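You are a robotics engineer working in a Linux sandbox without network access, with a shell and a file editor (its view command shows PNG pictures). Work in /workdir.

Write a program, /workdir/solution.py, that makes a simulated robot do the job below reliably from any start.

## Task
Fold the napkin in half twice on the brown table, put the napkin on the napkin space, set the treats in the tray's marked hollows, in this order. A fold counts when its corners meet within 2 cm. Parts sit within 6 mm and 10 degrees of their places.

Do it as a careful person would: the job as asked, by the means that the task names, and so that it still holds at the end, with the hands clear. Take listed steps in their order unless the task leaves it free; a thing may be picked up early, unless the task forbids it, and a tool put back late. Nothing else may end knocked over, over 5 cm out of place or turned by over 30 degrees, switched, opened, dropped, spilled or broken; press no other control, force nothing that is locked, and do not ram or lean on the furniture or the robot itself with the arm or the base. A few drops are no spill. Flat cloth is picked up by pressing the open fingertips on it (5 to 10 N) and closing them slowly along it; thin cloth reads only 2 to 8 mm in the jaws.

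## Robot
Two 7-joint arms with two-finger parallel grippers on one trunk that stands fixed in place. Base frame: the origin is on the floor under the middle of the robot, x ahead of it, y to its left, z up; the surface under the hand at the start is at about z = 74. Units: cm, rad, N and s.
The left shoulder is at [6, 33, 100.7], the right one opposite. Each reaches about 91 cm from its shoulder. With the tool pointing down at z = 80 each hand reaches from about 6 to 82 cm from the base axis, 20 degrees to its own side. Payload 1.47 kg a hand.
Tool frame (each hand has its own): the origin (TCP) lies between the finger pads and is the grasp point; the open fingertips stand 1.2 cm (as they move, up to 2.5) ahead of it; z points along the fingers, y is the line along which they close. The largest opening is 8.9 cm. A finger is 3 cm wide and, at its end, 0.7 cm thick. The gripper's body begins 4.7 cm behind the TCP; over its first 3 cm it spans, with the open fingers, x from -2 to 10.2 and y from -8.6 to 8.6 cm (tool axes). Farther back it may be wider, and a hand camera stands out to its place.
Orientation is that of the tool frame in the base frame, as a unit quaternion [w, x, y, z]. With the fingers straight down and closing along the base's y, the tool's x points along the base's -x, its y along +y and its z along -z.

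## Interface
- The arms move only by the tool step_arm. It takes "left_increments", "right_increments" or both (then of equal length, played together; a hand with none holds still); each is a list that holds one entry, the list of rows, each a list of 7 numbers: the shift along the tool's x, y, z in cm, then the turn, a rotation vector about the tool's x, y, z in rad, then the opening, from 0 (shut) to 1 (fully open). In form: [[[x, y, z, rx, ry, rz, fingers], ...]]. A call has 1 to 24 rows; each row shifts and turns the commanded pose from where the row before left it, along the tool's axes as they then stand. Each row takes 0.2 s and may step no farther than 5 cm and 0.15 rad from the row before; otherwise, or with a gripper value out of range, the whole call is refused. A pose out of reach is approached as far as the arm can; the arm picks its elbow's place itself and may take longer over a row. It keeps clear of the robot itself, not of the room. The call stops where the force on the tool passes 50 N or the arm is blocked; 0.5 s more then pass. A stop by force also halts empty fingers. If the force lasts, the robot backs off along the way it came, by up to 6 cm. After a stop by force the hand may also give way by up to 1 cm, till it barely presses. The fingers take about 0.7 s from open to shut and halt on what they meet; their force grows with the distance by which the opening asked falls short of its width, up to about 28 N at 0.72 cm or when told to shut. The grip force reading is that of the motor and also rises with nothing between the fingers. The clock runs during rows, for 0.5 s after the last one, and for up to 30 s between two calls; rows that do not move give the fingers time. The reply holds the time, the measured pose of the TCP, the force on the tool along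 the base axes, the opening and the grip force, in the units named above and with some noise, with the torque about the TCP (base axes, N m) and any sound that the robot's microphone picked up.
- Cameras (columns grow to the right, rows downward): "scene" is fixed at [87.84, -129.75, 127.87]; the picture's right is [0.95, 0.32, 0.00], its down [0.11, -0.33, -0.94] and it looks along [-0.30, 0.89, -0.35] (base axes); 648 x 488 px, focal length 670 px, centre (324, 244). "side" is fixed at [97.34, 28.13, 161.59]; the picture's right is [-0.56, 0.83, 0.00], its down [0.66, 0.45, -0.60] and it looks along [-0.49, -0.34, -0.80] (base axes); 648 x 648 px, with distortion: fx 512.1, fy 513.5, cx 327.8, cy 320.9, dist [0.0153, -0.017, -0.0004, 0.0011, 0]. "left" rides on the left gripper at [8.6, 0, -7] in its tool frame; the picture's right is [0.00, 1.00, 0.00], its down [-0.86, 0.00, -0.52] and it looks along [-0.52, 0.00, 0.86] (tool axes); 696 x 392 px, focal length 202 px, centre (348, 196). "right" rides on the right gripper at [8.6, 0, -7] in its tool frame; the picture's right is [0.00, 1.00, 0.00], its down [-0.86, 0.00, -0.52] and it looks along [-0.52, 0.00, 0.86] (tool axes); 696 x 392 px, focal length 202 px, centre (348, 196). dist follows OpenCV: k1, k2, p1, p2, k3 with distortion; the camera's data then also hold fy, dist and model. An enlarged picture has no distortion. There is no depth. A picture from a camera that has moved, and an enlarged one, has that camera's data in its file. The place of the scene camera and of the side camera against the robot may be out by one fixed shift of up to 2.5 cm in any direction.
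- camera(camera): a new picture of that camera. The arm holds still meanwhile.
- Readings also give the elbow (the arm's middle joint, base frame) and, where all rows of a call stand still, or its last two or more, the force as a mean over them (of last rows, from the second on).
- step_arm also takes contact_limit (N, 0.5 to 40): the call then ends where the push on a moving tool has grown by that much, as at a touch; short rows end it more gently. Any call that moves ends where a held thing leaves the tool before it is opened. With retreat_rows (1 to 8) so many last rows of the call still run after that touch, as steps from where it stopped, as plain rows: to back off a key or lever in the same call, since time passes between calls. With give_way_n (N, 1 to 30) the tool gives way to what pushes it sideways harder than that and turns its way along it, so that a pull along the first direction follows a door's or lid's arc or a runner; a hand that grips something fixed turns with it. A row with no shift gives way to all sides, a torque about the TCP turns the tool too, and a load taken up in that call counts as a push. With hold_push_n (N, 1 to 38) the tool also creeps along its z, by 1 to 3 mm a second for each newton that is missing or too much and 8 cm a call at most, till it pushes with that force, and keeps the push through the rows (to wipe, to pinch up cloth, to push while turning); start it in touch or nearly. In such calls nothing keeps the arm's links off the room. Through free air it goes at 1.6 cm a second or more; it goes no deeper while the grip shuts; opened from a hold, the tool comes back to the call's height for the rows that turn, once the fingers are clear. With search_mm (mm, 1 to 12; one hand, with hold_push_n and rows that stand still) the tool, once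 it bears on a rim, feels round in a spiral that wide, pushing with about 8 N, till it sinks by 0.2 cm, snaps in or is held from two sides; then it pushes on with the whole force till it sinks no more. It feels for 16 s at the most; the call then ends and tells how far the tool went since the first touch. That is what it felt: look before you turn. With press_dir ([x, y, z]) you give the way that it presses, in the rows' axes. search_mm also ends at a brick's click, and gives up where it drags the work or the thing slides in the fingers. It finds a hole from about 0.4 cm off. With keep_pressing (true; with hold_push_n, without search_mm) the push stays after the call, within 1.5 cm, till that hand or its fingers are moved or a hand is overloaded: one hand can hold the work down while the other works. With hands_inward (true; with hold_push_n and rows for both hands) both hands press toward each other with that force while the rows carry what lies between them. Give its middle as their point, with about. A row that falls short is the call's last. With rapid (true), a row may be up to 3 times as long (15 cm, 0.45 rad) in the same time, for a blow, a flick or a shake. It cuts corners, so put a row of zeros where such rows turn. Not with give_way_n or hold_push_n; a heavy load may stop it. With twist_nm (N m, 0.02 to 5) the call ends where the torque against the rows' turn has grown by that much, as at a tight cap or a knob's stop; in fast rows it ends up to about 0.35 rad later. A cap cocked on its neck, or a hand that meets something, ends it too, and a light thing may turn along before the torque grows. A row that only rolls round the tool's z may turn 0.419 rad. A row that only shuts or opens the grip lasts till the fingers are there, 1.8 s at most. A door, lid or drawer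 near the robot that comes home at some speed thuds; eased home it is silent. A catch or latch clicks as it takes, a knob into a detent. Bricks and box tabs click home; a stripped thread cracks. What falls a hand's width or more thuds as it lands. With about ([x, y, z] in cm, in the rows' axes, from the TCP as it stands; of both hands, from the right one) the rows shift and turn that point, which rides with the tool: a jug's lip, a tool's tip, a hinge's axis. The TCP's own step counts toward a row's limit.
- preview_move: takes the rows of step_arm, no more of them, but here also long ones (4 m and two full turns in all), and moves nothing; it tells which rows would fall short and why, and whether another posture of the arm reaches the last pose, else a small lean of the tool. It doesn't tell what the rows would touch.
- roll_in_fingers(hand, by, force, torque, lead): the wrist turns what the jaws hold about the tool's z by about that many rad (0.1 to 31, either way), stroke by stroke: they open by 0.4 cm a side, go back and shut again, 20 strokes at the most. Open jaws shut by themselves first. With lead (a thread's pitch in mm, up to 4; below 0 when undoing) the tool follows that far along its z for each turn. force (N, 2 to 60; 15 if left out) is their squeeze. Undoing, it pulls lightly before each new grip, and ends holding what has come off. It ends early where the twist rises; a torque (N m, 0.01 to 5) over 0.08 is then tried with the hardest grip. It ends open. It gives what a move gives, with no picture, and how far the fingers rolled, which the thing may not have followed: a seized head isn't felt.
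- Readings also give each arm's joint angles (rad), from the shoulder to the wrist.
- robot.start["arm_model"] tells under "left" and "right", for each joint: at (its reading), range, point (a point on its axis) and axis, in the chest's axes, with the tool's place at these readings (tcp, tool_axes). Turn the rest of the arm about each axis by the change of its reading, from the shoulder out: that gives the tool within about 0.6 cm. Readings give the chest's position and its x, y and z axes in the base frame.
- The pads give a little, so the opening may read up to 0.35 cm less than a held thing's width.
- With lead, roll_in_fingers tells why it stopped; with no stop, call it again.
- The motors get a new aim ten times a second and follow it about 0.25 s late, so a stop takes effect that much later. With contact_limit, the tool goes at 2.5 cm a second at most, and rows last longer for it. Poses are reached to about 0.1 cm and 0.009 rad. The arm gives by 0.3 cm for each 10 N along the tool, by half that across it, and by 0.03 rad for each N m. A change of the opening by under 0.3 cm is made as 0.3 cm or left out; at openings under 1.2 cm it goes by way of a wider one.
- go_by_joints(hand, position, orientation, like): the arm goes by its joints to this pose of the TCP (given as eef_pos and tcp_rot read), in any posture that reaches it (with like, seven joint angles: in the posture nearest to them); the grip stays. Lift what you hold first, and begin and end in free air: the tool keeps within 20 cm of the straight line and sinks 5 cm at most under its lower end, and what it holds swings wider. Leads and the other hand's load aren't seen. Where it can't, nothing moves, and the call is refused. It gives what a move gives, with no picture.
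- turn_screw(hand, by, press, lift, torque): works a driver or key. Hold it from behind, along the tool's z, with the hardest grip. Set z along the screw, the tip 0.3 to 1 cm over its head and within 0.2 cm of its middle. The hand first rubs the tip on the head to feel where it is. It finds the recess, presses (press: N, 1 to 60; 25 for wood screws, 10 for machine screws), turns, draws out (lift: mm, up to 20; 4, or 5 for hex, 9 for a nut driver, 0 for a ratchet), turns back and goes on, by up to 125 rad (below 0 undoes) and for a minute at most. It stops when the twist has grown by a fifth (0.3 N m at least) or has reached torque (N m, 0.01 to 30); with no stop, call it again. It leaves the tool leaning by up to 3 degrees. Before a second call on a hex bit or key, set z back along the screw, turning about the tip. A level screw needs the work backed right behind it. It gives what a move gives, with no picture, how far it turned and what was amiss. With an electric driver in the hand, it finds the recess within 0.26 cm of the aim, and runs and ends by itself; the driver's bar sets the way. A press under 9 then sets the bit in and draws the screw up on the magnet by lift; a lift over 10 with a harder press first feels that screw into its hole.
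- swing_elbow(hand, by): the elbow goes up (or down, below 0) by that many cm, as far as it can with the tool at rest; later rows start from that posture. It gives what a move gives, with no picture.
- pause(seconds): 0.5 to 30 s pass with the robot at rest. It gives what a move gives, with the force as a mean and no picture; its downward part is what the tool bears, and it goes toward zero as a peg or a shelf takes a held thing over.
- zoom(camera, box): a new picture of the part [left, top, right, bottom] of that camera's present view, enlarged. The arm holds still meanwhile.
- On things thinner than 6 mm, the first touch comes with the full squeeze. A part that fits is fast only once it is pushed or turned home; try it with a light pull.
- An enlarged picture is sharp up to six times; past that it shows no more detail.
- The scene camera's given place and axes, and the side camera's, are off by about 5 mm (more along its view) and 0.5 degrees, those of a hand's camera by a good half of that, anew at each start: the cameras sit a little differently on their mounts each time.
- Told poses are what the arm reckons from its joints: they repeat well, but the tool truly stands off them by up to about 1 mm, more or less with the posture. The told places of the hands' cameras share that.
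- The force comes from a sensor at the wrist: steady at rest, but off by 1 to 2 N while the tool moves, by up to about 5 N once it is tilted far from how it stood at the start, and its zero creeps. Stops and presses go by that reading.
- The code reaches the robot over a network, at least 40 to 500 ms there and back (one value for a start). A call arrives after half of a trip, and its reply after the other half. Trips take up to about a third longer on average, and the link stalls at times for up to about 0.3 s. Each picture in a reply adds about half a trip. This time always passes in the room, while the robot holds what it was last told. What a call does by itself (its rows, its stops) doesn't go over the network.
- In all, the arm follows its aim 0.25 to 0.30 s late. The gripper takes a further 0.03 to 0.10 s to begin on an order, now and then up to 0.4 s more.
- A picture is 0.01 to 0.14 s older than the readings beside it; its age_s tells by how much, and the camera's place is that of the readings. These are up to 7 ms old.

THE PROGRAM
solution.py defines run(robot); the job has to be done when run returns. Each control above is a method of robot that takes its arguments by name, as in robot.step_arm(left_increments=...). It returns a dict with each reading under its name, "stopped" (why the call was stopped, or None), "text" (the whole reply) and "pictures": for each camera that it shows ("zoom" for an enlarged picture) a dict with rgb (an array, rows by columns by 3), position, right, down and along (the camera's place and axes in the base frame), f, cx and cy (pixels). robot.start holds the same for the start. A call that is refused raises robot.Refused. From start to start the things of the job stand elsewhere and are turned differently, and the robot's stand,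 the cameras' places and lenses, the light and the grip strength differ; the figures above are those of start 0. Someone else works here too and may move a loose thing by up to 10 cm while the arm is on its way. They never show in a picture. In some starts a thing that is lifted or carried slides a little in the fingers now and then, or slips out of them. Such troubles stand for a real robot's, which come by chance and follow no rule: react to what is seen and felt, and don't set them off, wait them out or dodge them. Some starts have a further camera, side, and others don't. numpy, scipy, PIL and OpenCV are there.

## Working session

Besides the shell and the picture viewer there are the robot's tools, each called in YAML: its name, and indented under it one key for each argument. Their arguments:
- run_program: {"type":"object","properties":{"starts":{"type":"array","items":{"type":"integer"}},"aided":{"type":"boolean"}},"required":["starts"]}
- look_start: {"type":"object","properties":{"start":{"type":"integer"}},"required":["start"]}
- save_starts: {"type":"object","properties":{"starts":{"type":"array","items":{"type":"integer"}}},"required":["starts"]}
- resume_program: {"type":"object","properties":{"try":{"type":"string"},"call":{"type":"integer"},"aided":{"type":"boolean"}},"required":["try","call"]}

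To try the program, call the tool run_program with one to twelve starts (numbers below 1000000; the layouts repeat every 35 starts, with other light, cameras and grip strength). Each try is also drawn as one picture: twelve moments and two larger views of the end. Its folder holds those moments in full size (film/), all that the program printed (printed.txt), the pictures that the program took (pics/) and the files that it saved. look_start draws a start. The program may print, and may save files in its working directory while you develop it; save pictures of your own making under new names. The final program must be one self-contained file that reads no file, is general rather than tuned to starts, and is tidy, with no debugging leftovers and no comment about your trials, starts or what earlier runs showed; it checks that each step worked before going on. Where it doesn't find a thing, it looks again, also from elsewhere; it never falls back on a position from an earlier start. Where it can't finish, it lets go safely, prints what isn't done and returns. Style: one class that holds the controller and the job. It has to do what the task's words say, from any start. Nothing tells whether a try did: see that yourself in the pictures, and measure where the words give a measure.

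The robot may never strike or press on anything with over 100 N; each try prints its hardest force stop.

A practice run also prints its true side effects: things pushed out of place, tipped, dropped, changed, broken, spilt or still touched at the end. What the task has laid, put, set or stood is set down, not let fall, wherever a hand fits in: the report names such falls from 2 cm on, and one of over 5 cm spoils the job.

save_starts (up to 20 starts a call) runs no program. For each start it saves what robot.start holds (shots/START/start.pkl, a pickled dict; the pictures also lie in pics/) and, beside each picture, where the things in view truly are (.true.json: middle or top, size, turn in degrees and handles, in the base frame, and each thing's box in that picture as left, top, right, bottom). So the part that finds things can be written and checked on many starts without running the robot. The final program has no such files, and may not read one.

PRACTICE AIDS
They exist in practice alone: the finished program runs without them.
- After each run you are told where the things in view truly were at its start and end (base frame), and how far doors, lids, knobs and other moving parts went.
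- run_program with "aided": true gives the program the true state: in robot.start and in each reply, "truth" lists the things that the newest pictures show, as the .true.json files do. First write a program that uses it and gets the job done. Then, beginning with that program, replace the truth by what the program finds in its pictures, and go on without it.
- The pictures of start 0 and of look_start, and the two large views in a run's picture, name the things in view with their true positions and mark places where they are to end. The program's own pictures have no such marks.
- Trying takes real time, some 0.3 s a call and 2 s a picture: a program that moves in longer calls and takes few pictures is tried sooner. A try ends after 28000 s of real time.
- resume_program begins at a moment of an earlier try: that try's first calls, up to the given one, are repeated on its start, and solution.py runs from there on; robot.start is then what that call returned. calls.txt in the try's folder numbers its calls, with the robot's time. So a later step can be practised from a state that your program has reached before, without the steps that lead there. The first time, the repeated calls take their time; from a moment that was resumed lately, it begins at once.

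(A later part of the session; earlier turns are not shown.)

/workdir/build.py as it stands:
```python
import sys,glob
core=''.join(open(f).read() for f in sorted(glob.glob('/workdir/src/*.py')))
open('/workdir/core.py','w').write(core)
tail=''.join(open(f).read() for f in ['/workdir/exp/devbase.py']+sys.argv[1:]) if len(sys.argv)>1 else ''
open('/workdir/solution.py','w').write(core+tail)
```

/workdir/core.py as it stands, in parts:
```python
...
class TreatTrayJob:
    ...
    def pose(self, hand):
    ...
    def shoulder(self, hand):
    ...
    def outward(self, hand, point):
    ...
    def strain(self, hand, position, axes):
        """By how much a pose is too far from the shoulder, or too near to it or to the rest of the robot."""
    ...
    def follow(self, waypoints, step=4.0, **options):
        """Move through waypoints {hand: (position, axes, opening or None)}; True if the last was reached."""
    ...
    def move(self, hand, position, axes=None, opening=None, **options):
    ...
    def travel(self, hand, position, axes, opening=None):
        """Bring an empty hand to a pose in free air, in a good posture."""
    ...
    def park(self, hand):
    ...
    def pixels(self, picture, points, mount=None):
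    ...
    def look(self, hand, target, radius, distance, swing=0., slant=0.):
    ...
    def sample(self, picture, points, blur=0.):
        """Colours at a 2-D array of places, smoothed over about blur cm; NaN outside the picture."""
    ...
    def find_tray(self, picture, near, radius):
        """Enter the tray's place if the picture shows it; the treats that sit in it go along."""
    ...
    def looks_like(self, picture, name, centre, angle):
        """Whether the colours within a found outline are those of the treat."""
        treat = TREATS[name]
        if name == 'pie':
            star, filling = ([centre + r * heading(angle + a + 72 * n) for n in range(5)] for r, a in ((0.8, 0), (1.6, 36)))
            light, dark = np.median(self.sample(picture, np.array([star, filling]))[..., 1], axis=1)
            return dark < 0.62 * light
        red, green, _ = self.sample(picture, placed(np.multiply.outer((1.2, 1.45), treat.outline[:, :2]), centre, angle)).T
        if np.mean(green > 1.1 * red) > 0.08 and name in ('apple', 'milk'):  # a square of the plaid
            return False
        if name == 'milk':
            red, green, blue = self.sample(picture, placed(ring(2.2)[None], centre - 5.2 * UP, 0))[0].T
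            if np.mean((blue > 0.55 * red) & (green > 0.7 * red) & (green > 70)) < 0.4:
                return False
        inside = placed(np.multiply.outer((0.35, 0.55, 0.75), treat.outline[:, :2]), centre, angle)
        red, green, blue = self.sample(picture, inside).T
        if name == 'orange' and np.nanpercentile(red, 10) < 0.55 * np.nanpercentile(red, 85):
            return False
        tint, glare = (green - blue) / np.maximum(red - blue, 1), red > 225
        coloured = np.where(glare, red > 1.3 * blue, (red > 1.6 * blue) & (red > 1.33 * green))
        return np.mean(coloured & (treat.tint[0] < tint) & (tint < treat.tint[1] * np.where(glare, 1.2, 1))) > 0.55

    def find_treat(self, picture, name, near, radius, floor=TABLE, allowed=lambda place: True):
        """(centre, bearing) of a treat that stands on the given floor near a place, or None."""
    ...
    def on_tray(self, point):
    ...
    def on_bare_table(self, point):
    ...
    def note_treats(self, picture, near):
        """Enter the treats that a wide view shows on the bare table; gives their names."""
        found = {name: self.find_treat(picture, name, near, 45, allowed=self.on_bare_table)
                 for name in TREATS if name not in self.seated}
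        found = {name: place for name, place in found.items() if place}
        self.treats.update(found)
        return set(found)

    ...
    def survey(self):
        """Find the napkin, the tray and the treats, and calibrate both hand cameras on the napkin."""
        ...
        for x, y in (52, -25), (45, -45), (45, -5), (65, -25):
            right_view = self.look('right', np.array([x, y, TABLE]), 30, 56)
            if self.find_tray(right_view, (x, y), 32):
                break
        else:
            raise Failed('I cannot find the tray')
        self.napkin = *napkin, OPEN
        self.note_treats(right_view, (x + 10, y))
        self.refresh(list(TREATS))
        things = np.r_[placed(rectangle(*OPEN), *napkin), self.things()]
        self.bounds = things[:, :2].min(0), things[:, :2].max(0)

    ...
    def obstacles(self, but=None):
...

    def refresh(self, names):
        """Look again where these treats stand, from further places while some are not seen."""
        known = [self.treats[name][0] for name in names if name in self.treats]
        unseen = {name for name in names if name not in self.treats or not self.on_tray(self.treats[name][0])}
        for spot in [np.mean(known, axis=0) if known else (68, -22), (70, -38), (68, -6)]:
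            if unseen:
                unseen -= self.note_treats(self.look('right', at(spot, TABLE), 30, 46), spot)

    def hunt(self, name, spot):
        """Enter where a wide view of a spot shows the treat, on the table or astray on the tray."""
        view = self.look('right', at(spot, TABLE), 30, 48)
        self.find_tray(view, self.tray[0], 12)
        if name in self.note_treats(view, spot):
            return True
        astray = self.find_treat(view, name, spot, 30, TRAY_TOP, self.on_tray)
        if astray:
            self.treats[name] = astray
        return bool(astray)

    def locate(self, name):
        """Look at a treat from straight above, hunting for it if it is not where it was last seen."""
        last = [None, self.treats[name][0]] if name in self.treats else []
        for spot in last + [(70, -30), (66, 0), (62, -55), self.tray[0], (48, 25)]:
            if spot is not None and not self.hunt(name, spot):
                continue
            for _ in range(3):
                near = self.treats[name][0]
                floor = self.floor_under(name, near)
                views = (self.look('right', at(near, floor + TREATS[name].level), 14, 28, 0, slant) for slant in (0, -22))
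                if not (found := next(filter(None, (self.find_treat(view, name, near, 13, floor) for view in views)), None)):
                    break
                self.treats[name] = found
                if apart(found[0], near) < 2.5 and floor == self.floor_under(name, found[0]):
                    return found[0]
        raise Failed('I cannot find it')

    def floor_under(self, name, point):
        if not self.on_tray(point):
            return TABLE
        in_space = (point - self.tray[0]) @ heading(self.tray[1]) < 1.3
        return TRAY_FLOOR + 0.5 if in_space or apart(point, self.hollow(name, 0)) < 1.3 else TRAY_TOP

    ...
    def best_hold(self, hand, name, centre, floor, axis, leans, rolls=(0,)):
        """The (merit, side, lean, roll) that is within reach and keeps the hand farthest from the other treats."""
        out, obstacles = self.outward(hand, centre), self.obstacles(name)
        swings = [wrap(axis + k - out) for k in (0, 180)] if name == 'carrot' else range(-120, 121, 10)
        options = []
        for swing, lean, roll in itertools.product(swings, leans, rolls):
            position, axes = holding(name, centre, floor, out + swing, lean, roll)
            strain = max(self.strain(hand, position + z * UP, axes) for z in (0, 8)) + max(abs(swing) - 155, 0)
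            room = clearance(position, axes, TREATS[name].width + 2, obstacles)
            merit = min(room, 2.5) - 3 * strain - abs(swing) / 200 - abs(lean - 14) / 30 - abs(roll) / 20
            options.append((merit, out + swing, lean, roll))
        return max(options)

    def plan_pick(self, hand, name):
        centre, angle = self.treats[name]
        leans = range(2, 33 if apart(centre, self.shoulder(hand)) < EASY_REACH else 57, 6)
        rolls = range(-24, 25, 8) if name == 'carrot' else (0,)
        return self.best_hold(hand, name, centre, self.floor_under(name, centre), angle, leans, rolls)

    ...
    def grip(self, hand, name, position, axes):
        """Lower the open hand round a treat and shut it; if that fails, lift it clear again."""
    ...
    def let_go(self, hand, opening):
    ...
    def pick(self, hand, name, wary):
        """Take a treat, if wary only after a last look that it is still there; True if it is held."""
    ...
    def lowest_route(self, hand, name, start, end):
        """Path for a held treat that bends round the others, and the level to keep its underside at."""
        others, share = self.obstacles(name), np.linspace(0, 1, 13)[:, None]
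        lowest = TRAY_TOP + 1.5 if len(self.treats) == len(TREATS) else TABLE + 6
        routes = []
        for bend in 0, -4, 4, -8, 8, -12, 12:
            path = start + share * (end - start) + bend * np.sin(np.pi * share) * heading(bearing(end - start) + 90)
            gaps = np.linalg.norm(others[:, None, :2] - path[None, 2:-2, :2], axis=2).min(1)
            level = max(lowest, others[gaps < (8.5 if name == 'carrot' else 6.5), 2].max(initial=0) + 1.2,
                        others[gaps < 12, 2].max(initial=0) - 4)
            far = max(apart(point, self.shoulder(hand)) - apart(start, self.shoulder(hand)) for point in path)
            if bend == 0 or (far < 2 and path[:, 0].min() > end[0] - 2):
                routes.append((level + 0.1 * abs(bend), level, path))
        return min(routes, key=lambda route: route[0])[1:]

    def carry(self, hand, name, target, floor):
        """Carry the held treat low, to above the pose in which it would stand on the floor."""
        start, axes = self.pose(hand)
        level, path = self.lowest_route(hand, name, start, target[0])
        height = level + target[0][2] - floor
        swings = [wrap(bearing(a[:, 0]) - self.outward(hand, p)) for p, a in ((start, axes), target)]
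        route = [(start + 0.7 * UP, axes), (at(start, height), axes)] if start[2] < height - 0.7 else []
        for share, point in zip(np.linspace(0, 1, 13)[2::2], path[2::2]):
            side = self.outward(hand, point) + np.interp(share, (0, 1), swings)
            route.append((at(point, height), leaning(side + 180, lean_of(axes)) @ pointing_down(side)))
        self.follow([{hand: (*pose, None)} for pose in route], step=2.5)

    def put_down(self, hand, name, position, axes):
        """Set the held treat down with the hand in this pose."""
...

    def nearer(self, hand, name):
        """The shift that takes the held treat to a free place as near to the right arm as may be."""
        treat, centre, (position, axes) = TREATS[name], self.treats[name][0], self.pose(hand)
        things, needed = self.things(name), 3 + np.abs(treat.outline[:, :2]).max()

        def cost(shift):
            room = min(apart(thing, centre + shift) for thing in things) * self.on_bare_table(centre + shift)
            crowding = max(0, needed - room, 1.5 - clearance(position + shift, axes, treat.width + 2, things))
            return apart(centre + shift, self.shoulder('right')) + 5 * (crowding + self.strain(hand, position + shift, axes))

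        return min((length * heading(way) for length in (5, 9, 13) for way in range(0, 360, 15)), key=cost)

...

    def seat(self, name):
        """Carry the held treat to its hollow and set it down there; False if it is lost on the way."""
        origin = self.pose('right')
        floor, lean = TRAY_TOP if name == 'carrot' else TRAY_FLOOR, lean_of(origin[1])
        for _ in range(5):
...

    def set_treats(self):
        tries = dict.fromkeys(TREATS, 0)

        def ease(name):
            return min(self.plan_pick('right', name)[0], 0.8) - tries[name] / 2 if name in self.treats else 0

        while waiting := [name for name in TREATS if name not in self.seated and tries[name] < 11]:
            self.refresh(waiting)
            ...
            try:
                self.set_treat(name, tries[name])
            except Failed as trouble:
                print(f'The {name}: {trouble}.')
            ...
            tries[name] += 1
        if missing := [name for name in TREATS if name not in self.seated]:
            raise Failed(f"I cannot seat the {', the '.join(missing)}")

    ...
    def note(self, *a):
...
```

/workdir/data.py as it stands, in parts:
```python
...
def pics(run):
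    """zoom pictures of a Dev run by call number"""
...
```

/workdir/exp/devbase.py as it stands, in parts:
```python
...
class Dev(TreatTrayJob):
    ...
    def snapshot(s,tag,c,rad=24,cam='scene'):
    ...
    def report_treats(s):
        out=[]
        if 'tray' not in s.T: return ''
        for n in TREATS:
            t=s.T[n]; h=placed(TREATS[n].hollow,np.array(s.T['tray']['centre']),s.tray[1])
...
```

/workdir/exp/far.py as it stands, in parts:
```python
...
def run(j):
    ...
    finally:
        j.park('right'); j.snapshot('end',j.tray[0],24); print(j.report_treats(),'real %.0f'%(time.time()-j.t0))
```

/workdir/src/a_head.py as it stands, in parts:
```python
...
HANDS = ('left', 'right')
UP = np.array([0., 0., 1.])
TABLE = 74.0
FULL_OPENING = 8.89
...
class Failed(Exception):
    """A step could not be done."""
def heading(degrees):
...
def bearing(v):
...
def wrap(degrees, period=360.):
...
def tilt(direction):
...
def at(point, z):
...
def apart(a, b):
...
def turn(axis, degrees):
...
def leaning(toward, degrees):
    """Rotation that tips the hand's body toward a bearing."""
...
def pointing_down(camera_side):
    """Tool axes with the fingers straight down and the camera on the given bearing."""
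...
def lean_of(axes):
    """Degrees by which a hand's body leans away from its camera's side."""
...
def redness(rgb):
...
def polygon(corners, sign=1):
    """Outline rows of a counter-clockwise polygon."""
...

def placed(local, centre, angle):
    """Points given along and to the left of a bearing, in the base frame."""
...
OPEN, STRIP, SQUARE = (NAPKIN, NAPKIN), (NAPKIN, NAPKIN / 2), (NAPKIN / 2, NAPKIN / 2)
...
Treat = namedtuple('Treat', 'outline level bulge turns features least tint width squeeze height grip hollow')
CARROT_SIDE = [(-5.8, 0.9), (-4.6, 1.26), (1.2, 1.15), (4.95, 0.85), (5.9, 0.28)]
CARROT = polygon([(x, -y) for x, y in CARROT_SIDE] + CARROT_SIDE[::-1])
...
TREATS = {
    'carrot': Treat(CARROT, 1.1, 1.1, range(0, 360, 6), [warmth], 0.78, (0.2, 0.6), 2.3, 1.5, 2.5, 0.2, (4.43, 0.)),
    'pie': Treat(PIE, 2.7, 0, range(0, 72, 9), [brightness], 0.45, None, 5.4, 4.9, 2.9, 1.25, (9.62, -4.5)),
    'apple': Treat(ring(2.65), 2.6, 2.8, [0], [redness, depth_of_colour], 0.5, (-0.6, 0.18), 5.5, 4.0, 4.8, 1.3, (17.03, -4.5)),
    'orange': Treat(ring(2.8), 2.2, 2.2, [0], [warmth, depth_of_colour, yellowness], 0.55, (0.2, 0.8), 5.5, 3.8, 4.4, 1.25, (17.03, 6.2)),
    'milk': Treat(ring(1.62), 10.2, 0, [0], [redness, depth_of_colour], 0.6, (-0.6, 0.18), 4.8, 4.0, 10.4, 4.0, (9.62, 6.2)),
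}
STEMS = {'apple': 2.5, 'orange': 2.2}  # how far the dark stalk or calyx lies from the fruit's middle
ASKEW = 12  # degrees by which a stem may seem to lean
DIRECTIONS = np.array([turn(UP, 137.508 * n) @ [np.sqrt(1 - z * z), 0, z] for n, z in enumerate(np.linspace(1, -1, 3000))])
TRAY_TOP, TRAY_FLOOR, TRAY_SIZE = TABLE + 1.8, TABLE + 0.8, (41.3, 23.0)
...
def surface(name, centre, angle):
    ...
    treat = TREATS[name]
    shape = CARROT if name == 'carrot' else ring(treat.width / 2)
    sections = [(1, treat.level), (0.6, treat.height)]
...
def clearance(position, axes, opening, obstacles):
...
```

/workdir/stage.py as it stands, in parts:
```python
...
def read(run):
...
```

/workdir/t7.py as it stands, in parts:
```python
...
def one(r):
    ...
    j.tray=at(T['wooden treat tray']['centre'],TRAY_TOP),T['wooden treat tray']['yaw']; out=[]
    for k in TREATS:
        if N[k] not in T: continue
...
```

View /workdir/v/m.png

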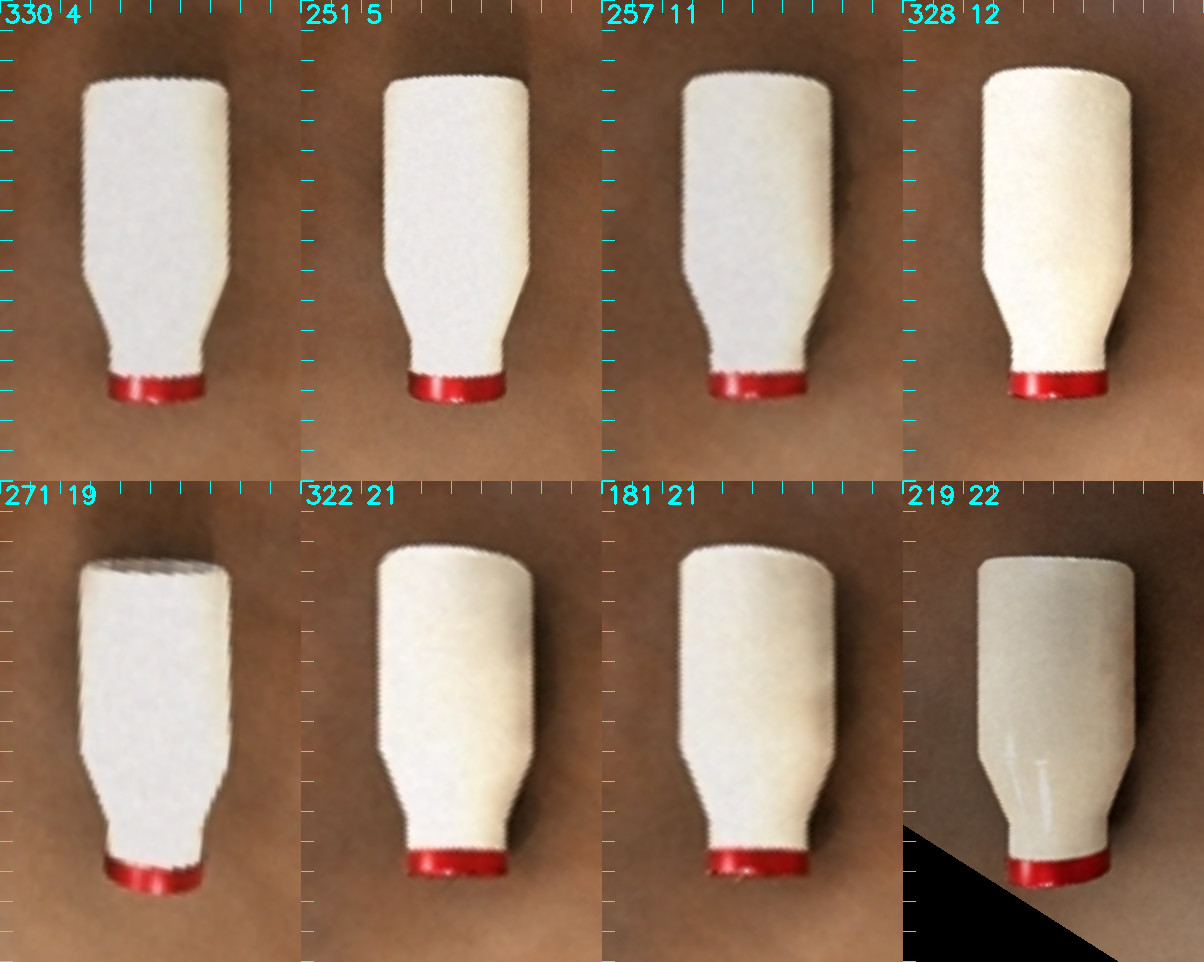

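```bash
cd /workdir && python - <<'EOF'
def sub(p,*pairs):
    s=open(p).read()
    for a,b in pairs:
        if isinstance(a,tuple): a=s[s.index(a[0]):s.index(a[1])]
        assert a in s,a
        s=s.replace(a,b)
    open(p,'w').write(s)
sub('src/a_head.py',
('''def placed(''','''def mirrored(side):
    """Outline rows of a shape that is the same on both sides of its axis."""
    return polygon([(x, -y) for x, y in side] + side[::-1])


def placed('''),
(('CARROT_SIDE =','PIE ='),'''CARROT = mirrored([(-5.8, 0.9), (-4.6, 1.26), (1.2, 1.15), (4.95, 0.85), (5.9, 0.28)])
BOTTLE = mirrored([(-5.35, 2.4), (1.0, 2.4), (3.3, 1.5), (4.4, 1.5)])
FALLEN = 'fallen milk'
'''),
('''(9.62, 6.2)),
}
''','''(9.62, 6.2)),
    FALLEN: Treat(BOTTLE, 2.4, 2.0, range(0, 360, 6), [brightness], 0.7, None, 4.8, 4.0, 4.8, 0.4, (9.62, 6.2)),
}
WANTED, LONG = [name for name in TREATS if name != FALLEN], ('carrot', FALLEN)
'''),
("shape = CARROT if name == 'carrot' else","shape = treat.outline if name in LONG else"))
sub('src/e_thing_vision.py',
('''        red, green, _ = self.sample(picture, placed(np.multiply''','''        if name == FALLEN:
            cap, body = redness(self.sample(picture, placed([[(x, y) for y in (-1, 0, 1)] for x in (4.85, 0)], centre, angle)))
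            return np.median(cap) > 0.3 and np.median(body) < 0.12
        red, green, _ = self.sample(picture, placed(np.multiply'''),
("for name in TREATS if name not in self.seated}","for name in WANTED if name not in self.seated}"))
sub('src/f_survey.py',("self.refresh(list(TREATS))","self.refresh(WANTED)"))
sub('src/h_treats.py',
(("    def refresh(","    def floor_under"),'''    def refresh(self, names):
        """Look again where these treats stand, from further places while some are not seen; gives those."""
        known = [self.treats[name][0] for name in names if name in self.treats]
        unseen = {name for name in names if name not in self.treats or not self.on_tray(self.treats[name][0])}
        for spot in [np.mean(known, axis=0) if known else (68, -22), (70, -38), (68, -6)]:
            if unseen:
                unseen -= self.note_treats(self.look('right', at(spot, TABLE), 30, 46), spot)
        return unseen

    def hunt(self, name, spot):
        """Enter where a wide view of a spot shows the treat, on the table or astray on the tray."""
        view = self.look('right', at(spot, TABLE), 30, 48)
        self.find_tray(view, self.tray[0], 12)
        found = (self.find_treat(view, name, spot, 45, allowed=self.on_bare_table)
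                 or self.find_treat(view, name, spot, 30, TRAY_TOP, self.on_tray))
        if found:
            self.treats[name] = found
        return bool(found)

    def sight(self, name):
        """Enter a treat's exact place, as seen from straight above; False if it is not near where it was."""
        for _ in range(3):
            near = self.treats[name][0]
            floor = self.floor_under(name, near)
            views = (self.look('right', at(near, floor + TREATS[name].level), 14, 28, 0, slant) for slant in (0, -22))
            if not (found := next(filter(None, (self.find_treat(view, name, near, 13, floor) for view in views)), None)):
                break
            self.treats[name] = found
            if apart(found[0], near) < 2.5 and floor == self.floor_under(name, found[0]):
                return True
        return False

    def locate(self, name):
        """The middle of a treat, hunted for if it is not where it was last seen."""
        spots = [(70, -30), (66, 0), (62, -55), self.tray[0], (48, 25)]
        if name in self.treats:
            if self.sight(name):
                return self.treats[name][0]
            if name == 'milk':
                self.raise_bottle()
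            spots.insert(0, self.treats[name][0])
        if not any(self.hunt(name, spot) and self.sight(name) for spot in spots):
            raise Failed('I cannot find it')
        return self.treats[name][0]

'''),
("for k in (0, 180)] if name == 'carrot' else","for k in (0, 180)] if name in LONG else"),
("range(-24, 25, 8) if name == 'carrot' else","range(-24, 25, 8) if name in LONG else"),
("len(self.treats) == len(TREATS)","len(self.treats) >= len(WANTED)"),
("(8.5 if name == 'carrot' else 6.5)","(8.5 if name in LONG else 6.5)"),
("for pose in route], step=2.5)","for pose in route], step=1.2)"),
(("    def nearer(","    def seat("),'''    def free_shift(self, hand, name, position, axes):
        """The shift that takes a treat, held in this pose, to a free place on the table near the right arm."""
        treat, centre, things = TREATS[name], self.treats[name][0], self.things(name)
        needed, down = 3 + np.abs(treat.outline[:, :2]).max(), (TABLE - self.floor_under(name, centre)) * UP

        def cost(shift):
            room = min(apart(thing, centre + shift) for thing in things) * self.on_bare_table(centre + shift)
            crowding = max(0, needed - room, 1.5 - clearance(position + shift, axes, treat.width + 2, things))
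            far = max(apart(centre + shift, self.shoulder('right')), 58) + np.linalg.norm(shift) / 3
            return far + 5 * (crowding + self.strain(hand, position + shift, axes))

        return min((length * heading(way) + down for length in (1, 5, 9, 13, 18) for way in range(0, 360, 15)), key=cost)

    def fetch(self, name, wary, turned=0.):
        """Bring a treat nearer and turn it by so many degrees, with the hand that reaches it best."""
        centre, angle = self.treats[name]
        hand = min(HANDS, key=lambda one: apart(centre, self.shoulder(one)))
        if hand == 'left':
            self.park('right')
        if self.pick(hand, name, wary):
            (position, axes), spin = self.pose(hand), turn(UP, turned)
            position, axes = centre + spin @ (position - centre), spin @ axes
            shift = self.free_shift(hand, name, position, axes)
            self.note('fetch', hand, centre, shift, lean_of(axes), turned)
            self.put_down(hand, name, position + shift, axes)
            self.treats[name] = centre + shift, angle + turned
        if hand == 'left':
            self.park('left')

    def plan_pitch(self, name, stem):
        """(tilt that is left, first pose, last pose) of the best way to pitch a treat's stem or neck upward."""
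        centre, wide = self.treats[name][0], TREATS[name].width + 2.2
        centre = at(centre, self.floor_under(name, centre) + TREATS[name].width / 2)
        things = self.obstacles(name) if self.on_tray(centre) else self.things(name)
        out = self.outward('right', centre)
        swings = wrap(bearing(stem) - out + np.array([0, 180])) if name == FALLEN else np.arange(-120, 121, 10)

        def poses(side, height):
            for lean in range(-40, 66, 5):
                axes = leaning(side + 180, lean) @ pointing_down(side)
                position = centre + height * UP - 1.3 * axes[:, 2]
                lowest = position[2] + min((axes @ corner)[2] for corner in ((10.5, 0, -4.7), (-4.5, 0, -7.7)))
                if (lowest > TABLE + 2 and not self.strain('right', position + 7 * UP, axes)
                        and clearance(position, axes, wide, things) > 0.7):
                    yield position, axes

        options = [(tilt(last[1] @ first[1].T @ stem), first, last) for side in out + swings[np.abs(swings) < 150]
                   for first, last in itertools.product(poses(side, 0), poses(side, 2.95 if name == FALLEN else 0))]
        return min(options, key=lambda one: one[0] + sum(tilt(-axes[:, 2]) for _, axes in one[1:]) / 20, default=(180,))

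    def turn_upright(self, name, stem):
        """Take a treat that lies askew, pitch it up and set it down; it is first moved if the arm lacks room for that."""
        (centre, angle), wide = self.treats[name], TREATS[name].width + 2.2
        left, *poses = self.plan_pitch(name, stem)
        self.note('upright', left, [(bearing(axes[:, 0]), lean_of(axes)) for _, axes in poses])
        if name == FALLEN and left > 3:
            self.fetch(name, True, wrap(self.outward('right', centre) + 90 - angle, 180))
        elif left > max(tilt(stem) - 35, 15) and not self.on_tray(centre):
            self.fetch(name, True)
        elif poses and self.travel('right', poses[0][0] + 7 * UP, poses[0][1], wide) and self.grip('right', name, *poses[0]):
            rise = 2.5 if name == FALLEN else 1.2
            self.follow([{'right': (position + rise * UP, axes, None)} for position, axes in poses], step=0.5)
            self.move('right', poses[1][0] - 0.9 * UP, poses[1][1], step=0.15, contact_limit=3)
            self.let_go('right', wide)

    def raise_bottle(self):
        """Stand the milk up again if it has fallen over."""
        self.treats[FALLEN] = self.treats.pop('milk')
        for attempt in range(6):
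            if not (self.sight(FALLEN) or not attempt and self.hunt(FALLEN, self.treats[FALLEN][0]) and self.sight(FALLEN)):
                break
            self.turn_upright(FALLEN, heading(self.treats[FALLEN][1]))
        self.treats['milk'] = at(self.treats.pop(FALLEN)[0], TABLE + TREATS['milk'].level), 0.

'''),
(("    def set_treats(","            try:\n                self.set_treat"),'''    def set_treats(self):
        tries = dict.fromkeys(WANTED, 0)
        while waiting := [name for name in WANTED if name not in self.seated and tries[name] < 11]:
            unseen = self.refresh(waiting)
            ease = {name: 1.5 if name in unseen else min(self.plan_pick('right', name)[0], 0.8) for name in waiting}
            name = max(waiting, key=lambda one: ease[one] - tries[one] / 2)
'''),
("[name for name in TREATS if name not in self.seated]:","[name for name in WANTED if name not in self.seated]:"))
sub('exp/devbase.py',("for n in TREATS:","for n in WANTED:"))
sub('exp/quick.py',("for k in TREATS:","for k in WANTED:"))
sub('t7.py',("for k in TREATS","for k in WANTED"))
EOF
python build.py; python - <<'EOF'
import data,core,numpy as np,cv2,time
from core import *
np.set_printoptions(precision=2,suppress=True)
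j,P=data.pics('runs/046_start953'); c=np.array([66.8,-21.5,76.4]); ims=[]
j.tray=np.array([41.7,-17,TRAY_TOP]),-89.; j.napkin=np.array([52,33,74.]),0,OPEN
for n,p in P.items():
    a=np.degrees(np.arctan2(apart(p['position'],c),p['position'][2]-c[2])); u=j.pixels(p,c)
    if not(20<u[0]<676 and 20<u[1]<300) or n%2: continue
    f=j.find_treat(p,FALLEN,c+[5,6,0],13)
    print(n,'%.0f'%a,f and (f[0]-c,round(float(wrap(f[1]-216)),1)),end=' | ')
print()
for d in 55,60,65,70,75:
  out=[]
  for ang in range(0,181,20):
    j.treats={FALLEN:(np.array([6+d,-33,76.4]),ang)}; j.tray=np.array([30,60,TRAY_TOP]),-89.
    left,*ps=j.plan_pitch(FALLEN,heading(ang)); out.append('%d:%.0f%s'%(ang,left,[round(float(lean_of(a))) for _,a in ps]))
  print(d,*out)
EOF
```

```text
4 41 None | 24 16 None | 26 8 None | 58 15 None | 76 13 None | 78 16 None | 84 13 None | 114 11 None | 116 21 None | 146 11 None | 298 4 (array([ 0.06, -0.16,  0.  ]), 0.2) | 300 21 (array([0.28, 0.01, 0.  ]), 0.1) | 302 19 (array([-0.1 , -0.26,  0.  ]), 0.0) | 304 5 (array([ 0.09, -0.14,  0.  ]), 0.2) | 306 12 (array([ 0.14, -0.03,  0.  ]), 0.2) | 308 4 (array([ 0.06, -0.14,  0.  ]), 0.2) | 310 11 (array([ 0.12, -0.06,  0.  ]), 0.0) | 312 25 None | 314 37 None | 316 29 None | 320 4 (array([ 0.06, -0.16,  0.  ]), 0.2) | 322 21 (array([0.26, 0.  , 0.  ]), 0.1) | 324 19 (array([-0.04, -0.28,  0.  ]), 0.2) | 326 5 (array([ 0.1 , -0.15,  0.  ]), 0.2) | 328 12 (array([ 0.16, -0.04,  0.  ]), 0.2) | 330 4 (array([ 0.06, -0.18,  0.  ]), 0.2) | 332 11 (array([ 0.14, -0.09,  0.  ]), 0.2) | 334 25 None | 336 37 None | 338 29 None | 
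55 0:0[-30, 60] 20:0[-30, 60] 40:0[-30, 60] 60:0[60, -30] 80:0[-30, 60] 100:0[60, -30] 120:0[-30, 60] 140:0[60, -30] 160:0[60, -30] 180:0[60, -30]
60 0:5[-20, 65] 20:5[-20, 65] 40:0[-25, 65] 60:0[-30, 60] 80:0[-30, 60] 100:0[60, -30] 120:0[60, -30] 140:0[65, -25] 160:5[65, -20] 180:5[65, -20]
65 0:15[-10, 65] 20:15[-10, 65] 40:10[-15, 65] 60:5[-20, 65] 80:0[-30, 60] 100:0[60, -30] 120:5[65, -20] 140:15[65, -10] 160:15[65, -10] 180:15[65, -10]
70 0:25[0, 65] 20:25[0, 65] 40:25[0, 65] 60:25[0, 65] 80:20[-5, 65] 100:25[65, 0] 120:25[65, 0] 140:25[65, 0] 160:25[65, 0] 180:25[65, 0]
75 0:35[10, 65] 20:35[10, 65] 40:40[15, 65] 60:45[20, 65] 80:180[] 100:180[] 120:50[65, 25] 140:40[65, 15] 160:40[65, 15] 180:35[65, 10]
```

```bash
cd /workdir && cat > sub.py <<'EOF'
def sub(p,*pairs):
    s=open(p).read()
    for a,b in pairs:
        if isinstance(a,tuple): a=s[s.index(a[0]):s.index(a[1],s.index(a[0]))]
        assert a in s,a
        s=s.replace(a,b)
    open(p,'w').write(s)
EOF
python - <<'EOF'
from sub import sub
sub('src/h_treats.py',
("position + 7 * UP, axes)\n","position + 5 * UP, axes)\n"),
("poses[0][0] + 7 * UP","poses[0][0] + 5 * UP"),
("""            crowding = max(0, needed - room, 1.5 - clearance(position + shift, axes, treat.width + 2, things))
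""","""            crowding = max(0, needed - room, 1.5 - clearance(position + shift, axes, treat.width + 2, things),
                           *(self.bounds[0] - (centre + shift)[:2]), *((centre + shift)[:2] - self.bounds[1]))
"""))
EOF
cat > exp/topple.py <<'EOF'
class Dev(Dev):
    def truth(s,tag,name):
        s.snapshot(tag,s.treats[name][0],12); t=s.T['milk' if name==FALLEN else name]; s.note('TRUE',tag,name,t['centre'],'tilt',t.get('tilt'),'dist',apart(t['centre'],s.shoulder('right')))
    def turn_upright(s,name,stem):
        super().turn_upright(name,stem); s.truth('turned',name)
@guarded
def run(j):
    j.survey(); rng=np.random.default_rng(j.start_no); c=j.locate('milk'); th=j.things('milk')
    a=max(rng.uniform(0,360,4),key=lambda a:min(8,min(apart(c+d*heading(a),t) for t in th for d in(5,10))))
    R=leaning(j.outward('right',c)+180,28)@pointing_down(j.outward('right',c)); p=at(c,82.8)-2.5*R[:,2]
    j.travel('right',p-4.5*heading(a)+4*UP,R,0.); j.move('right',p-4.5*heading(a)); j.move('right',p+3.5*heading(a),step=1.5); j.move('right',p+3.5*heading(a)+8*UP,opening=FULL_OPENING)
    j.note('VAR',wrap(a-j.outward('right',c))); j.truth('pushed','milk')
    try: j.set_treats()
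    finally:
        j.park('right'); j.snapshot('end',j.tray[0],24); print(j.report_treats(),'real %.0f'%(time.time()-j.t0))
EOF
python build.py exp/topple.py
```

```text
(no output)
```

run_program:
  starts: [980,981,982,983,984,985,988,989,991,992]
  aided: true

```text
start 980: the program ran to its end; ended at 315 s after 179 calls; force stops 0; side effects: none; picture: runs/047_start980/film.png
truly, at the start (base frame, cm): napkin middle [50.6, 17.4, 74.2], its own corners [[34.8, 33.2, 74.0], [34.2, 2.1, 74.0], [66.2, 1.1, 74.1], [66.8, 33.1, 74.0]], 100% lying open; brown table top [66.0, -5.0, 74.0], turned -90.0 degrees; napkin space top [47.1, -22.0, 74.8], turned -94.0 degrees; wooden treat tray middle [46.5, -31.1, 74.9], turned -94.0 degrees; small milk bottle middle [65.7, -58.3, 79.2], turned 145.0 degrees; mince pie middle [78.3, -30.0, 75.4], turned -69.0 degrees; small orange middle [68.8, -30.3, 76.2], turned 134.0 degrees; small apple middle [78.0, -13.7, 76.4], turned -91.0 degrees; carrot middle [64.8, -11.9, 75.1], turned 25.0 degrees
truly, at the end (base frame, cm): napkin middle [50.6, 17.4, 74.2], its own corners [[34.8, 33.2, 74.0], [34.2, 2.1, 74.0], [66.2, 1.1, 74.1], [66.8, 33.1, 74.0]], 100% lying open; brown table top [66.0, -5.0, 74.0], turned -90.0 degrees; napkin space top [47.1, -22.0, 74.8], turned -94.0 degrees; wooden treat tray middle [46.5, -31.1, 74.9], turned -94.0 degrees; small milk bottle middle [52.0, -41.3, 80.0], turned 148.0 degrees; mince pie middle [41.5, -40.6, 76.2], turned -13.0 degrees; small orange middle [51.6, -48.7, 77.0], turned 163.0 degrees; small apple middle [41.0, -48.0, 77.2], turned -40.0 degrees; carrot middle [46.2, -35.7, 76.0], turned 85.0 degrees
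car 0.18 z76.0 t89 pie 0.30 z76.2 t0 app 0.33 z77.2 t0 ora 0.23 z77.0 t1 mil 0.16 z80.0 t0 real 365

start 981: the program ran to its end; ended at 340 s after 203 calls; force stops 0; side effects: none; picture: runs/047_start981/film.png
truly, at the start (base frame, cm): napkin middle [60.2, 21.5, 74.2], its own corners [[44.2, 37.1, 74.0], [44.1, 6.0, 74.0], [76.0, 5.5, 74.1], [76.1, 37.4, 74.0]], 100% lying open; brown table top [66.0, 0.0, 74.0], turned -90.0 degrees; napkin space top [48.7, -19.2, 74.8], turned -96.0 degrees; wooden treat tray middle [47.8, -28.3, 74.9], turned -96.0 degrees; small milk bottle middle [67.2, -16.0, 79.2], turned 75.0 degrees; mince pie middle [55.4, 0.3, 75.4], turned 78.0 degrees; small orange middle [66.8, -49.7, 76.2], turned 23.0 degrees; small apple middle [85.2, -27.5, 76.4], turned -6.0 degrees; carrot middle [74.0, -5.0, 75.1], turned 7.0 degrees
truly, at the end (base frame, cm): napkin middle [60.2, 21.5, 74.2], its own corners [[44.2, 37.1, 74.0], [44.1, 6.0, 74.0], [76.0, 5.5, 74.1], [76.1, 37.4, 74.0]], 100% lying open; brown table top [66.0, 0.0, 74.0], turned -90.0 degrees; napkin space top [48.7, -19.2, 74.8], turned -96.0 degrees; wooden treat tray middle [47.8, -28.3, 74.9], turned -96.0 degrees; small milk bottle middle [53.2, -38.5, 80.0], turned 91.0 degrees; mince pie middle [42.5, -37.3, 76.2], turned 106.0 degrees; small orange middle [52.5, -46.0, 77.0], turned 98.0 degrees; small apple middle [41.9, -45.0, 77.2], turned 53.0 degrees; carrot middle [47.8, -32.8, 75.9], turned -96.0 degrees
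car 0.44 z75.9 t89 pie 0.18 z76.2 t0 app 0.30 z77.2 t0 ora 0.24 z77.0 t0 mil 0.17 z80.0 t0 real 393

start 982: the program ran to its end; ended at 416 s after 249 calls; force stops 0; side effects: none; picture: runs/047_start982/film.png
truly, at the start (base frame, cm): napkin middle [47.8, 33.0, 74.2], its own corners [[34.8, 51.2, 74.0], [29.2, 20.7, 74.0], [60.5, 14.4, 74.1], [66.4, 45.8, 74.0]], 100% lying open; brown table top [61.0, 10.0, 74.0], turned -90.0 degrees; napkin space top [41.0, -12.1, 74.8], turned -93.0 degrees; wooden treat tray middle [40.5, -21.2, 74.9], turned -93.0 degrees; small milk bottle middle [46.3, 5.1, 79.2], turned 27.0 degrees; mince pie middle [66.3, -12.5, 75.4], turned 120.0 degrees; small orange middle [61.5, -43.0, 76.2], turned -112.0 degrees; small apple middle [70.4, -28.8, 76.4], turned -165.0 degrees; carrot middle [63.4, -1.3, 75.1], turned 2.0 degrees
truly, at the end (base frame, cm): napkin middle [47.8, 33.0, 74.2], its own corners [[34.8, 51.2, 74.0], [29.2, 20.7, 74.0], [60.5, 14.4, 74.1], [66.4, 45.8, 74.0]], 100% lying open; brown table top [61.0, 10.0, 74.0], turned -90.0 degrees; napkin space top [41.0, -12.1, 74.8], turned -93.0 degrees; wooden treat tray middle [40.5, -21.2, 74.9], turned -93.0 degrees; small milk bottle middle [46.4, -31.0, 80.0], turned -21.0 degrees; mince pie middle [35.3, -30.5, 76.2], turned -145.0 degrees; small orange middle [46.0, -38.6, 77.0], turned -70.0 degrees; small apple middle [35.2, -38.1, 77.2], turned -91.0 degrees; carrot middle [40.3, -25.8, 75.9], turned -93.0 degrees
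car 0.18 z75.9 t89 pie 0.18 z76.2 t0 app 0.21 z77.2 t0 ora 0.27 z77.0 t0 mil 0.29 z80.0 t0 real 469

start 983: the program ran to its end; ended at 346 s after 212 calls; force stops 0; side effects: none; picture: runs/047_start983/film.png
truly, at the start (base frame, cm): napkin middle [44.7, 30.1, 74.2], its own corners [[27.3, 44.2, 74.0], [30.0, 13.2, 74.0], [61.9, 15.6, 74.1], [59.2, 47.4, 74.0]], 100% lying open; brown table top [61.0, 5.0, 74.0], turned -90.0 degrees; napkin space top [42.1, -15.2, 74.8], turned -92.0 degrees; wooden treat tray middle [41.8, -24.3, 74.9], turned -92.0 degrees; small milk bottle middle [68.8, -18.4, 79.2], turned 52.0 degrees; mince pie middle [59.8, -11.5, 75.4], turned -129.0 degrees; small orange middle [69.5, -33.1, 76.2], turned 64.0 degrees; small apple middle [73.4, 6.1, 76.4], turned -31.0 degrees; carrot middle [64.9, 1.6, 75.1], turned 8.0 degrees
truly, at the end (base frame, cm): napkin middle [44.7, 30.1, 74.2], its own corners [[27.3, 44.2, 74.0], [30.0, 13.2, 74.0], [61.9, 15.6, 74.1], [59.2, 47.4, 74.0]], 100% lying open; brown table top [61.0, 5.0, 74.0], turned -90.0 degrees; napkin space top [42.1, -15.2, 74.8], turned -92.0 degrees; wooden treat tray middle [41.8, -24.3, 74.9], turned -92.0 degrees; small milk bottle middle [47.7, -34.1, 80.0], turned 11.0 degrees; mince pie middle [37.0, -33.8, 76.2], turned 41.0 degrees; small orange middle [47.5, -41.7, 77.0], turned 63.0 degrees; small apple middle [36.7, -41.4, 77.2], turned 3.0 degrees; carrot middle [41.7, -28.7, 75.9], turned -92.0 degrees
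car 0.07 z75.9 t89 pie 0.07 z76.2 t0 app 0.25 z77.2 t0 ora 0.20 z77.0 t0 mil 0.07 z80.0 t0 real 374

start 984: the program ran to its end; ended at 312 s after 180 calls; force stops 0; side effects: none; picture: runs/047_start984/film.png
truly, at the start (base frame, cm): napkin middle [47.6, 19.6, 74.2], its own corners [[37.4, 39.5, 74.0], [27.4, 10.0, 74.0], [57.5, -0.6, 74.1], [67.8, 29.7, 74.0]], 100% lying open; brown table top [61.0, -5.0, 74.0], turned -90.0 degrees; napkin space top [41.6, -18.1, 74.8], turned -90.0 degrees; wooden treat tray middle [41.6, -27.2, 74.9], turned -90.0 degrees; small milk bottle middle [67.2, -25.6, 79.2], turned 177.0 degrees; mince pie middle [73.5, -44.6, 75.4], turned 123.0 degrees; small orange middle [60.3, -48.5, 76.2], turned 57.0 degrees; small apple middle [58.7, -37.7, 76.4], turned -168.0 degrees; carrot middle [69.2, -11.1, 75.1], turned 17.0 degrees
truly, at the end (base frame, cm): napkin middle [47.6, 19.6, 74.2], its own corners [[37.4, 39.5, 74.0], [27.4, 10.0, 74.0], [57.5, -0.6, 74.1], [67.8, 29.7, 74.0]], 100% lying open; brown table top [61.0, -5.0, 74.0], turned -90.0 degrees; napkin space top [41.6, -18.1, 74.8], turned -90.0 degrees; wooden treat tray middle [41.6, -27.2, 74.9], turned -90.0 degrees; small milk bottle middle [47.9, -36.9, 80.0], turned 157.0 degrees; mince pie middle [37.2, -37.1, 76.2], turned -164.0 degrees; small orange middle [48.0, -44.4, 77.0], turned 108.0 degrees; small apple middle [37.3, -44.4, 77.2], turned -93.0 degrees; carrot middle [42.0, -31.7, 75.9], turned -90.0 degrees
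car 0.41 z75.9 t89 pie 0.30 z76.2 t0 app 0.27 z77.2 t0 ora 0.27 z77.0 t0 mil 0.13 z80.0 t0 real 337

start 985: the program ran to its end; ended at 341 s after 204 calls; force stops 0; side effects: none; picture: runs/047_start985/film.png
truly, at the start (base frame, cm): napkin middle [58.3, 21.1, 74.2], its own corners [[47.5, 40.7, 74.0], [38.4, 11.0, 74.0], [68.8, 1.2, 74.1], [78.2, 31.7, 74.0]], 100% lying open; brown table top [71.0, -5.0, 74.0], turned -90.0 degrees; napkin space top [52.2, -12.9, 74.8], turned -90.0 degrees; wooden treat tray middle [52.3, -22.0, 74.9], turned -90.0 degrees; small milk bottle middle [65.3, -48.9, 79.2], turned -101.0 degrees; mince pie middle [85.8, -33.3, 75.4], turned -131.0 degrees; small orange middle [77.8, -24.0, 76.2], turned -39.0 degrees; small apple middle [67.6, -60.7, 76.4], turned 44.0 degrees; carrot middle [68.9, -15.4, 75.1], turned -10.0 degrees
truly, at the end (base frame, cm): napkin middle [58.3, 21.1, 74.2], its own corners [[47.5, 40.7, 74.0], [38.4, 11.0, 74.0], [68.8, 1.2, 74.1], [78.2, 31.7, 74.0]], 100% lying open; brown table top [71.0, -5.0, 74.0], turned -90.0 degrees; napkin space top [52.2, -12.9, 74.8], turned -90.0 degrees; wooden treat tray middle [52.3, -22.0, 74.9], turned -90.0 degrees; small milk bottle middle [58.7, -31.7, 80.0], turned -1.0 degrees; mince pie middle [47.8, -31.9, 76.2], turned -67.0 degrees; small orange middle [58.8, -39.2, 77.0], turned 17.0 degrees; small apple middle [48.1, -39.1, 77.2], turned 59.0 degrees; carrot middle [52.4, -26.5, 75.9], turned -90.0 degrees
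car 0.11 z75.9 t89 pie 0.27 z76.2 t0 app 0.24 z77.2 t0 ora 0.31 z77.0 t1 mil 0.19 z80.0 t0 real 393

start 988: the program ran to its end; ended at 359 s after 203 calls; force stops 0; side effects: none; picture: runs/047_start988/film.png
truly, at the start (base frame, cm): napkin middle [52.6, 33.0, 74.2], its own corners [[36.1, 48.1, 74.0], [37.0, 17.0, 74.0], [68.9, 17.5, 74.1], [68.0, 49.4, 74.0]], 100% lying open; brown table top [61.0, 10.0, 74.0], turned -90.0 degrees; napkin space top [41.5, -7.9, 74.8], turned -89.0 degrees; wooden treat tray middle [41.7, -17.0, 74.9], turned -89.0 degrees; small milk bottle middle [73.7, -14.9, 79.2], turned -47.0 degrees; mince pie middle [62.7, -14.3, 75.4], turned -149.0 degrees; small orange middle [74.8, -29.2, 76.2], turned 154.0 degrees; small apple middle [75.5, 5.7, 76.4], turned 9.0 degrees; carrot middle [65.5, -0.8, 75.1], turned 36.0 degrees
truly, at the end (base frame, cm): napkin middle [52.6, 33.0, 74.2], its own corners [[36.1, 48.1, 74.0], [37.0, 17.0, 74.0], [68.9, 17.5, 74.1], [68.0, 49.4, 74.0]], 100% lying open; brown table top [61.0, 10.0, 74.0], turned -90.0 degrees; napkin space top [41.5, -7.9, 74.8], turned -89.0 degrees; wooden treat tray middle [41.7, -17.0, 74.9], turned -89.0 degrees; small milk bottle middle [48.2, -26.7, 80.0], turned -45.0 degrees; mince pie middle [37.4, -27.0, 76.2], turned 123.0 degrees; small orange middle [48.3, -34.1, 77.0], turned -170.0 degrees; small apple middle [37.7, -34.2, 77.2], turned 54.0 degrees; carrot middle [41.9, -21.6, 75.9], turned 91.0 degrees
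car 0.20 z75.9 t89 pie 0.29 z76.2 t0 app 0.17 z77.2 t0 ora 0.21 z77.0 t0 mil 0.23 z80.0 t0 real 380

start 989: the program ran to its end; ended at 323 s after 192 calls; force stops 0; side effects: none; picture: runs/047_start989/film.png
truly, at the start (base frame, cm): napkin middle [44.9, 19.4, 74.2], its own corners [[28.6, 34.8, 74.0], [29.0, 3.7, 74.0], [60.9, 3.6, 74.1], [60.6, 35.6, 74.0]], 100% lying open; brown table top [61.0, -5.0, 74.0], turned -90.0 degrees; napkin space top [40.6, -24.9, 74.8], turned -90.0 degrees; wooden treat tray middle [40.7, -34.0, 74.9], turned -90.0 degrees; small milk bottle middle [58.3, -16.3, 79.2], turned -78.0 degrees; mince pie middle [67.8, -21.0, 75.4], turned -178.0 degrees; small orange middle [61.1, -39.9, 76.2], turned 114.0 degrees; small apple middle [58.9, -31.1, 76.4], turned -89.0 degrees; carrot middle [68.6, -6.7, 75.1], turned 22.0 degrees
truly, at the end (base frame, cm): napkin middle [44.9, 19.4, 74.2], its own corners [[28.6, 34.8, 74.0], [29.0, 3.7, 74.0], [60.9, 3.6, 74.1], [60.6, 35.6, 74.0]], 100% lying open; brown table top [61.0, -5.0, 74.0], turned -90.0 degrees; napkin space top [40.6, -24.9, 74.8], turned -90.0 degrees; wooden treat tray middle [40.7, -34.0, 74.9], turned -90.0 degrees; small milk bottle middle [46.9, -43.7, 80.0], turned -112.0 degrees; mince pie middle [36.3, -43.8, 76.2], turned -129.0 degrees; small orange middle [47.1, -51.2, 77.0], turned 117.0 degrees; small apple middle [36.3, -51.3, 77.2], turned -170.0 degrees; carrot middle [41.0, -38.5, 75.9], turned -89.0 degrees
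car 0.29 z75.9 t89 pie 0.16 z76.2 t0 app 0.25 z77.2 t0 ora 0.23 z77.0 t0 mil 0.12 z80.0 t0 real 376

start 991: the program ran to its end; ended at 436 s after 230 calls; force stops 0; side effects: none; picture: runs/047_start991/film.png
truly, at the start (base frame, cm): napkin middle [56.3, 29.7, 74.2], its own corners [[45.3, 49.2, 74.0], [36.4, 19.4, 74.0], [67.0, 9.8, 74.1], [76.1, 40.5, 74.0]], 100% lying open; brown table top [66.0, 5.0, 74.0], turned -90.0 degrees; napkin space top [45.8, -17.7, 74.8], turned -88.0 degrees; wooden treat tray middle [46.1, -26.8, 74.9], turned -88.0 degrees; small milk bottle middle [81.0, -18.6, 79.2], turned -36.0 degrees; mince pie middle [52.4, 0.1, 75.4], turned -9.0 degrees; small orange middle [71.7, -27.6, 76.2], turned -61.0 degrees; small apple middle [77.9, -6.8, 76.4], turned 67.0 degrees; carrot middle [67.9, 0.8, 75.1], turned 15.0 degrees
truly, at the end (base frame, cm): napkin middle [56.3, 29.7, 74.2], its own corners [[45.3, 49.2, 74.0], [36.4, 19.4, 74.0], [67.0, 9.8, 74.1], [76.1, 40.5, 74.0]], 100% lying open; brown table top [66.0, 5.0, 74.0], turned -90.0 degrees; napkin space top [45.8, -17.7, 74.8], turned -88.0 degrees; wooden treat tray middle [46.1, -26.8, 74.9], turned -88.0 degrees; small milk bottle middle [52.7, -36.4, 80.0], turned -49.0 degrees; mince pie middle [41.9, -36.7, 76.2], turned 19.0 degrees; small orange middle [53.0, -43.7, 77.0], turned -29.0 degrees; small apple middle [42.2, -44.1, 77.2], turned 120.0 degrees; carrot middle [46.5, -31.5, 76.0], turned -88.0 degrees
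car 0.39 z76.0 t89 pie 0.17 z76.2 t0 app 0.21 z77.2 t0 ora 0.25 z77.0 t0 mil 0.21 z80.0 t0 real 446

start 992: the program ran to its end; ended at 612 s after 338 calls; force stops 0; side effects: none; picture: runs/047_start992/film.png
truly, at the start (base frame, cm): napkin middle [48.8, 35.9, 74.2], its own corners [[31.1, 49.6, 74.0], [34.5, 18.6, 74.0], [66.4, 21.8, 74.1], [62.8, 53.5, 74.0]], 100% lying open; brown table top [66.0, 10.0, 74.0], turned -90.0 degrees; napkin space top [44.3, 1.4, 74.8], turned -89.0 degrees; wooden treat tray middle [44.5, -7.8, 74.9], turned -89.0 degrees; small milk bottle middle [81.0, -2.7, 79.2], turned -122.0 degrees; mince pie middle [78.7, -17.0, 75.4], turned -76.0 degrees; small orange middle [61.8, -37.7, 76.2], turned 35.0 degrees; small apple middle [66.8, -17.0, 76.4], turned 43.0 degrees; carrot middle [67.4, -1.9, 75.1], turned 27.0 degrees
truly, at the end (base frame, cm): napkin middle [48.8, 35.9, 74.2], its own corners [[31.1, 49.6, 74.0], [34.5, 18.6, 74.0], [66.4, 21.8, 74.1], [62.8, 53.5, 74.0]], 100% lying open; brown table top [66.0, 10.0, 74.0], turned -90.0 degrees; napkin space top [44.3, 1.4, 74.8], turned -89.0 degrees; wooden treat tray middle [44.5, -7.8, 74.9], turned -89.0 degrees; small milk bottle middle [51.0, -17.5, 80.0], turned -43.0 degrees; mince pie middle [40.2, -17.6, 76.2], turned -5.0 degrees; small orange middle [51.2, -24.9, 77.0], turned 50.0 degrees; small apple middle [40.3, -25.0, 77.2], turned 91.0 degrees; carrot middle [44.4, -12.4, 75.9], turned 91.0 degrees
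The milk: I cannot find it.
car 0.25 z75.9 t89 pie 0.11 z76.2 t0 app 0.09 z77.2 t0 ora 0.27 z77.0 t1 mil 0.23 z80.0 t0 real 636
```

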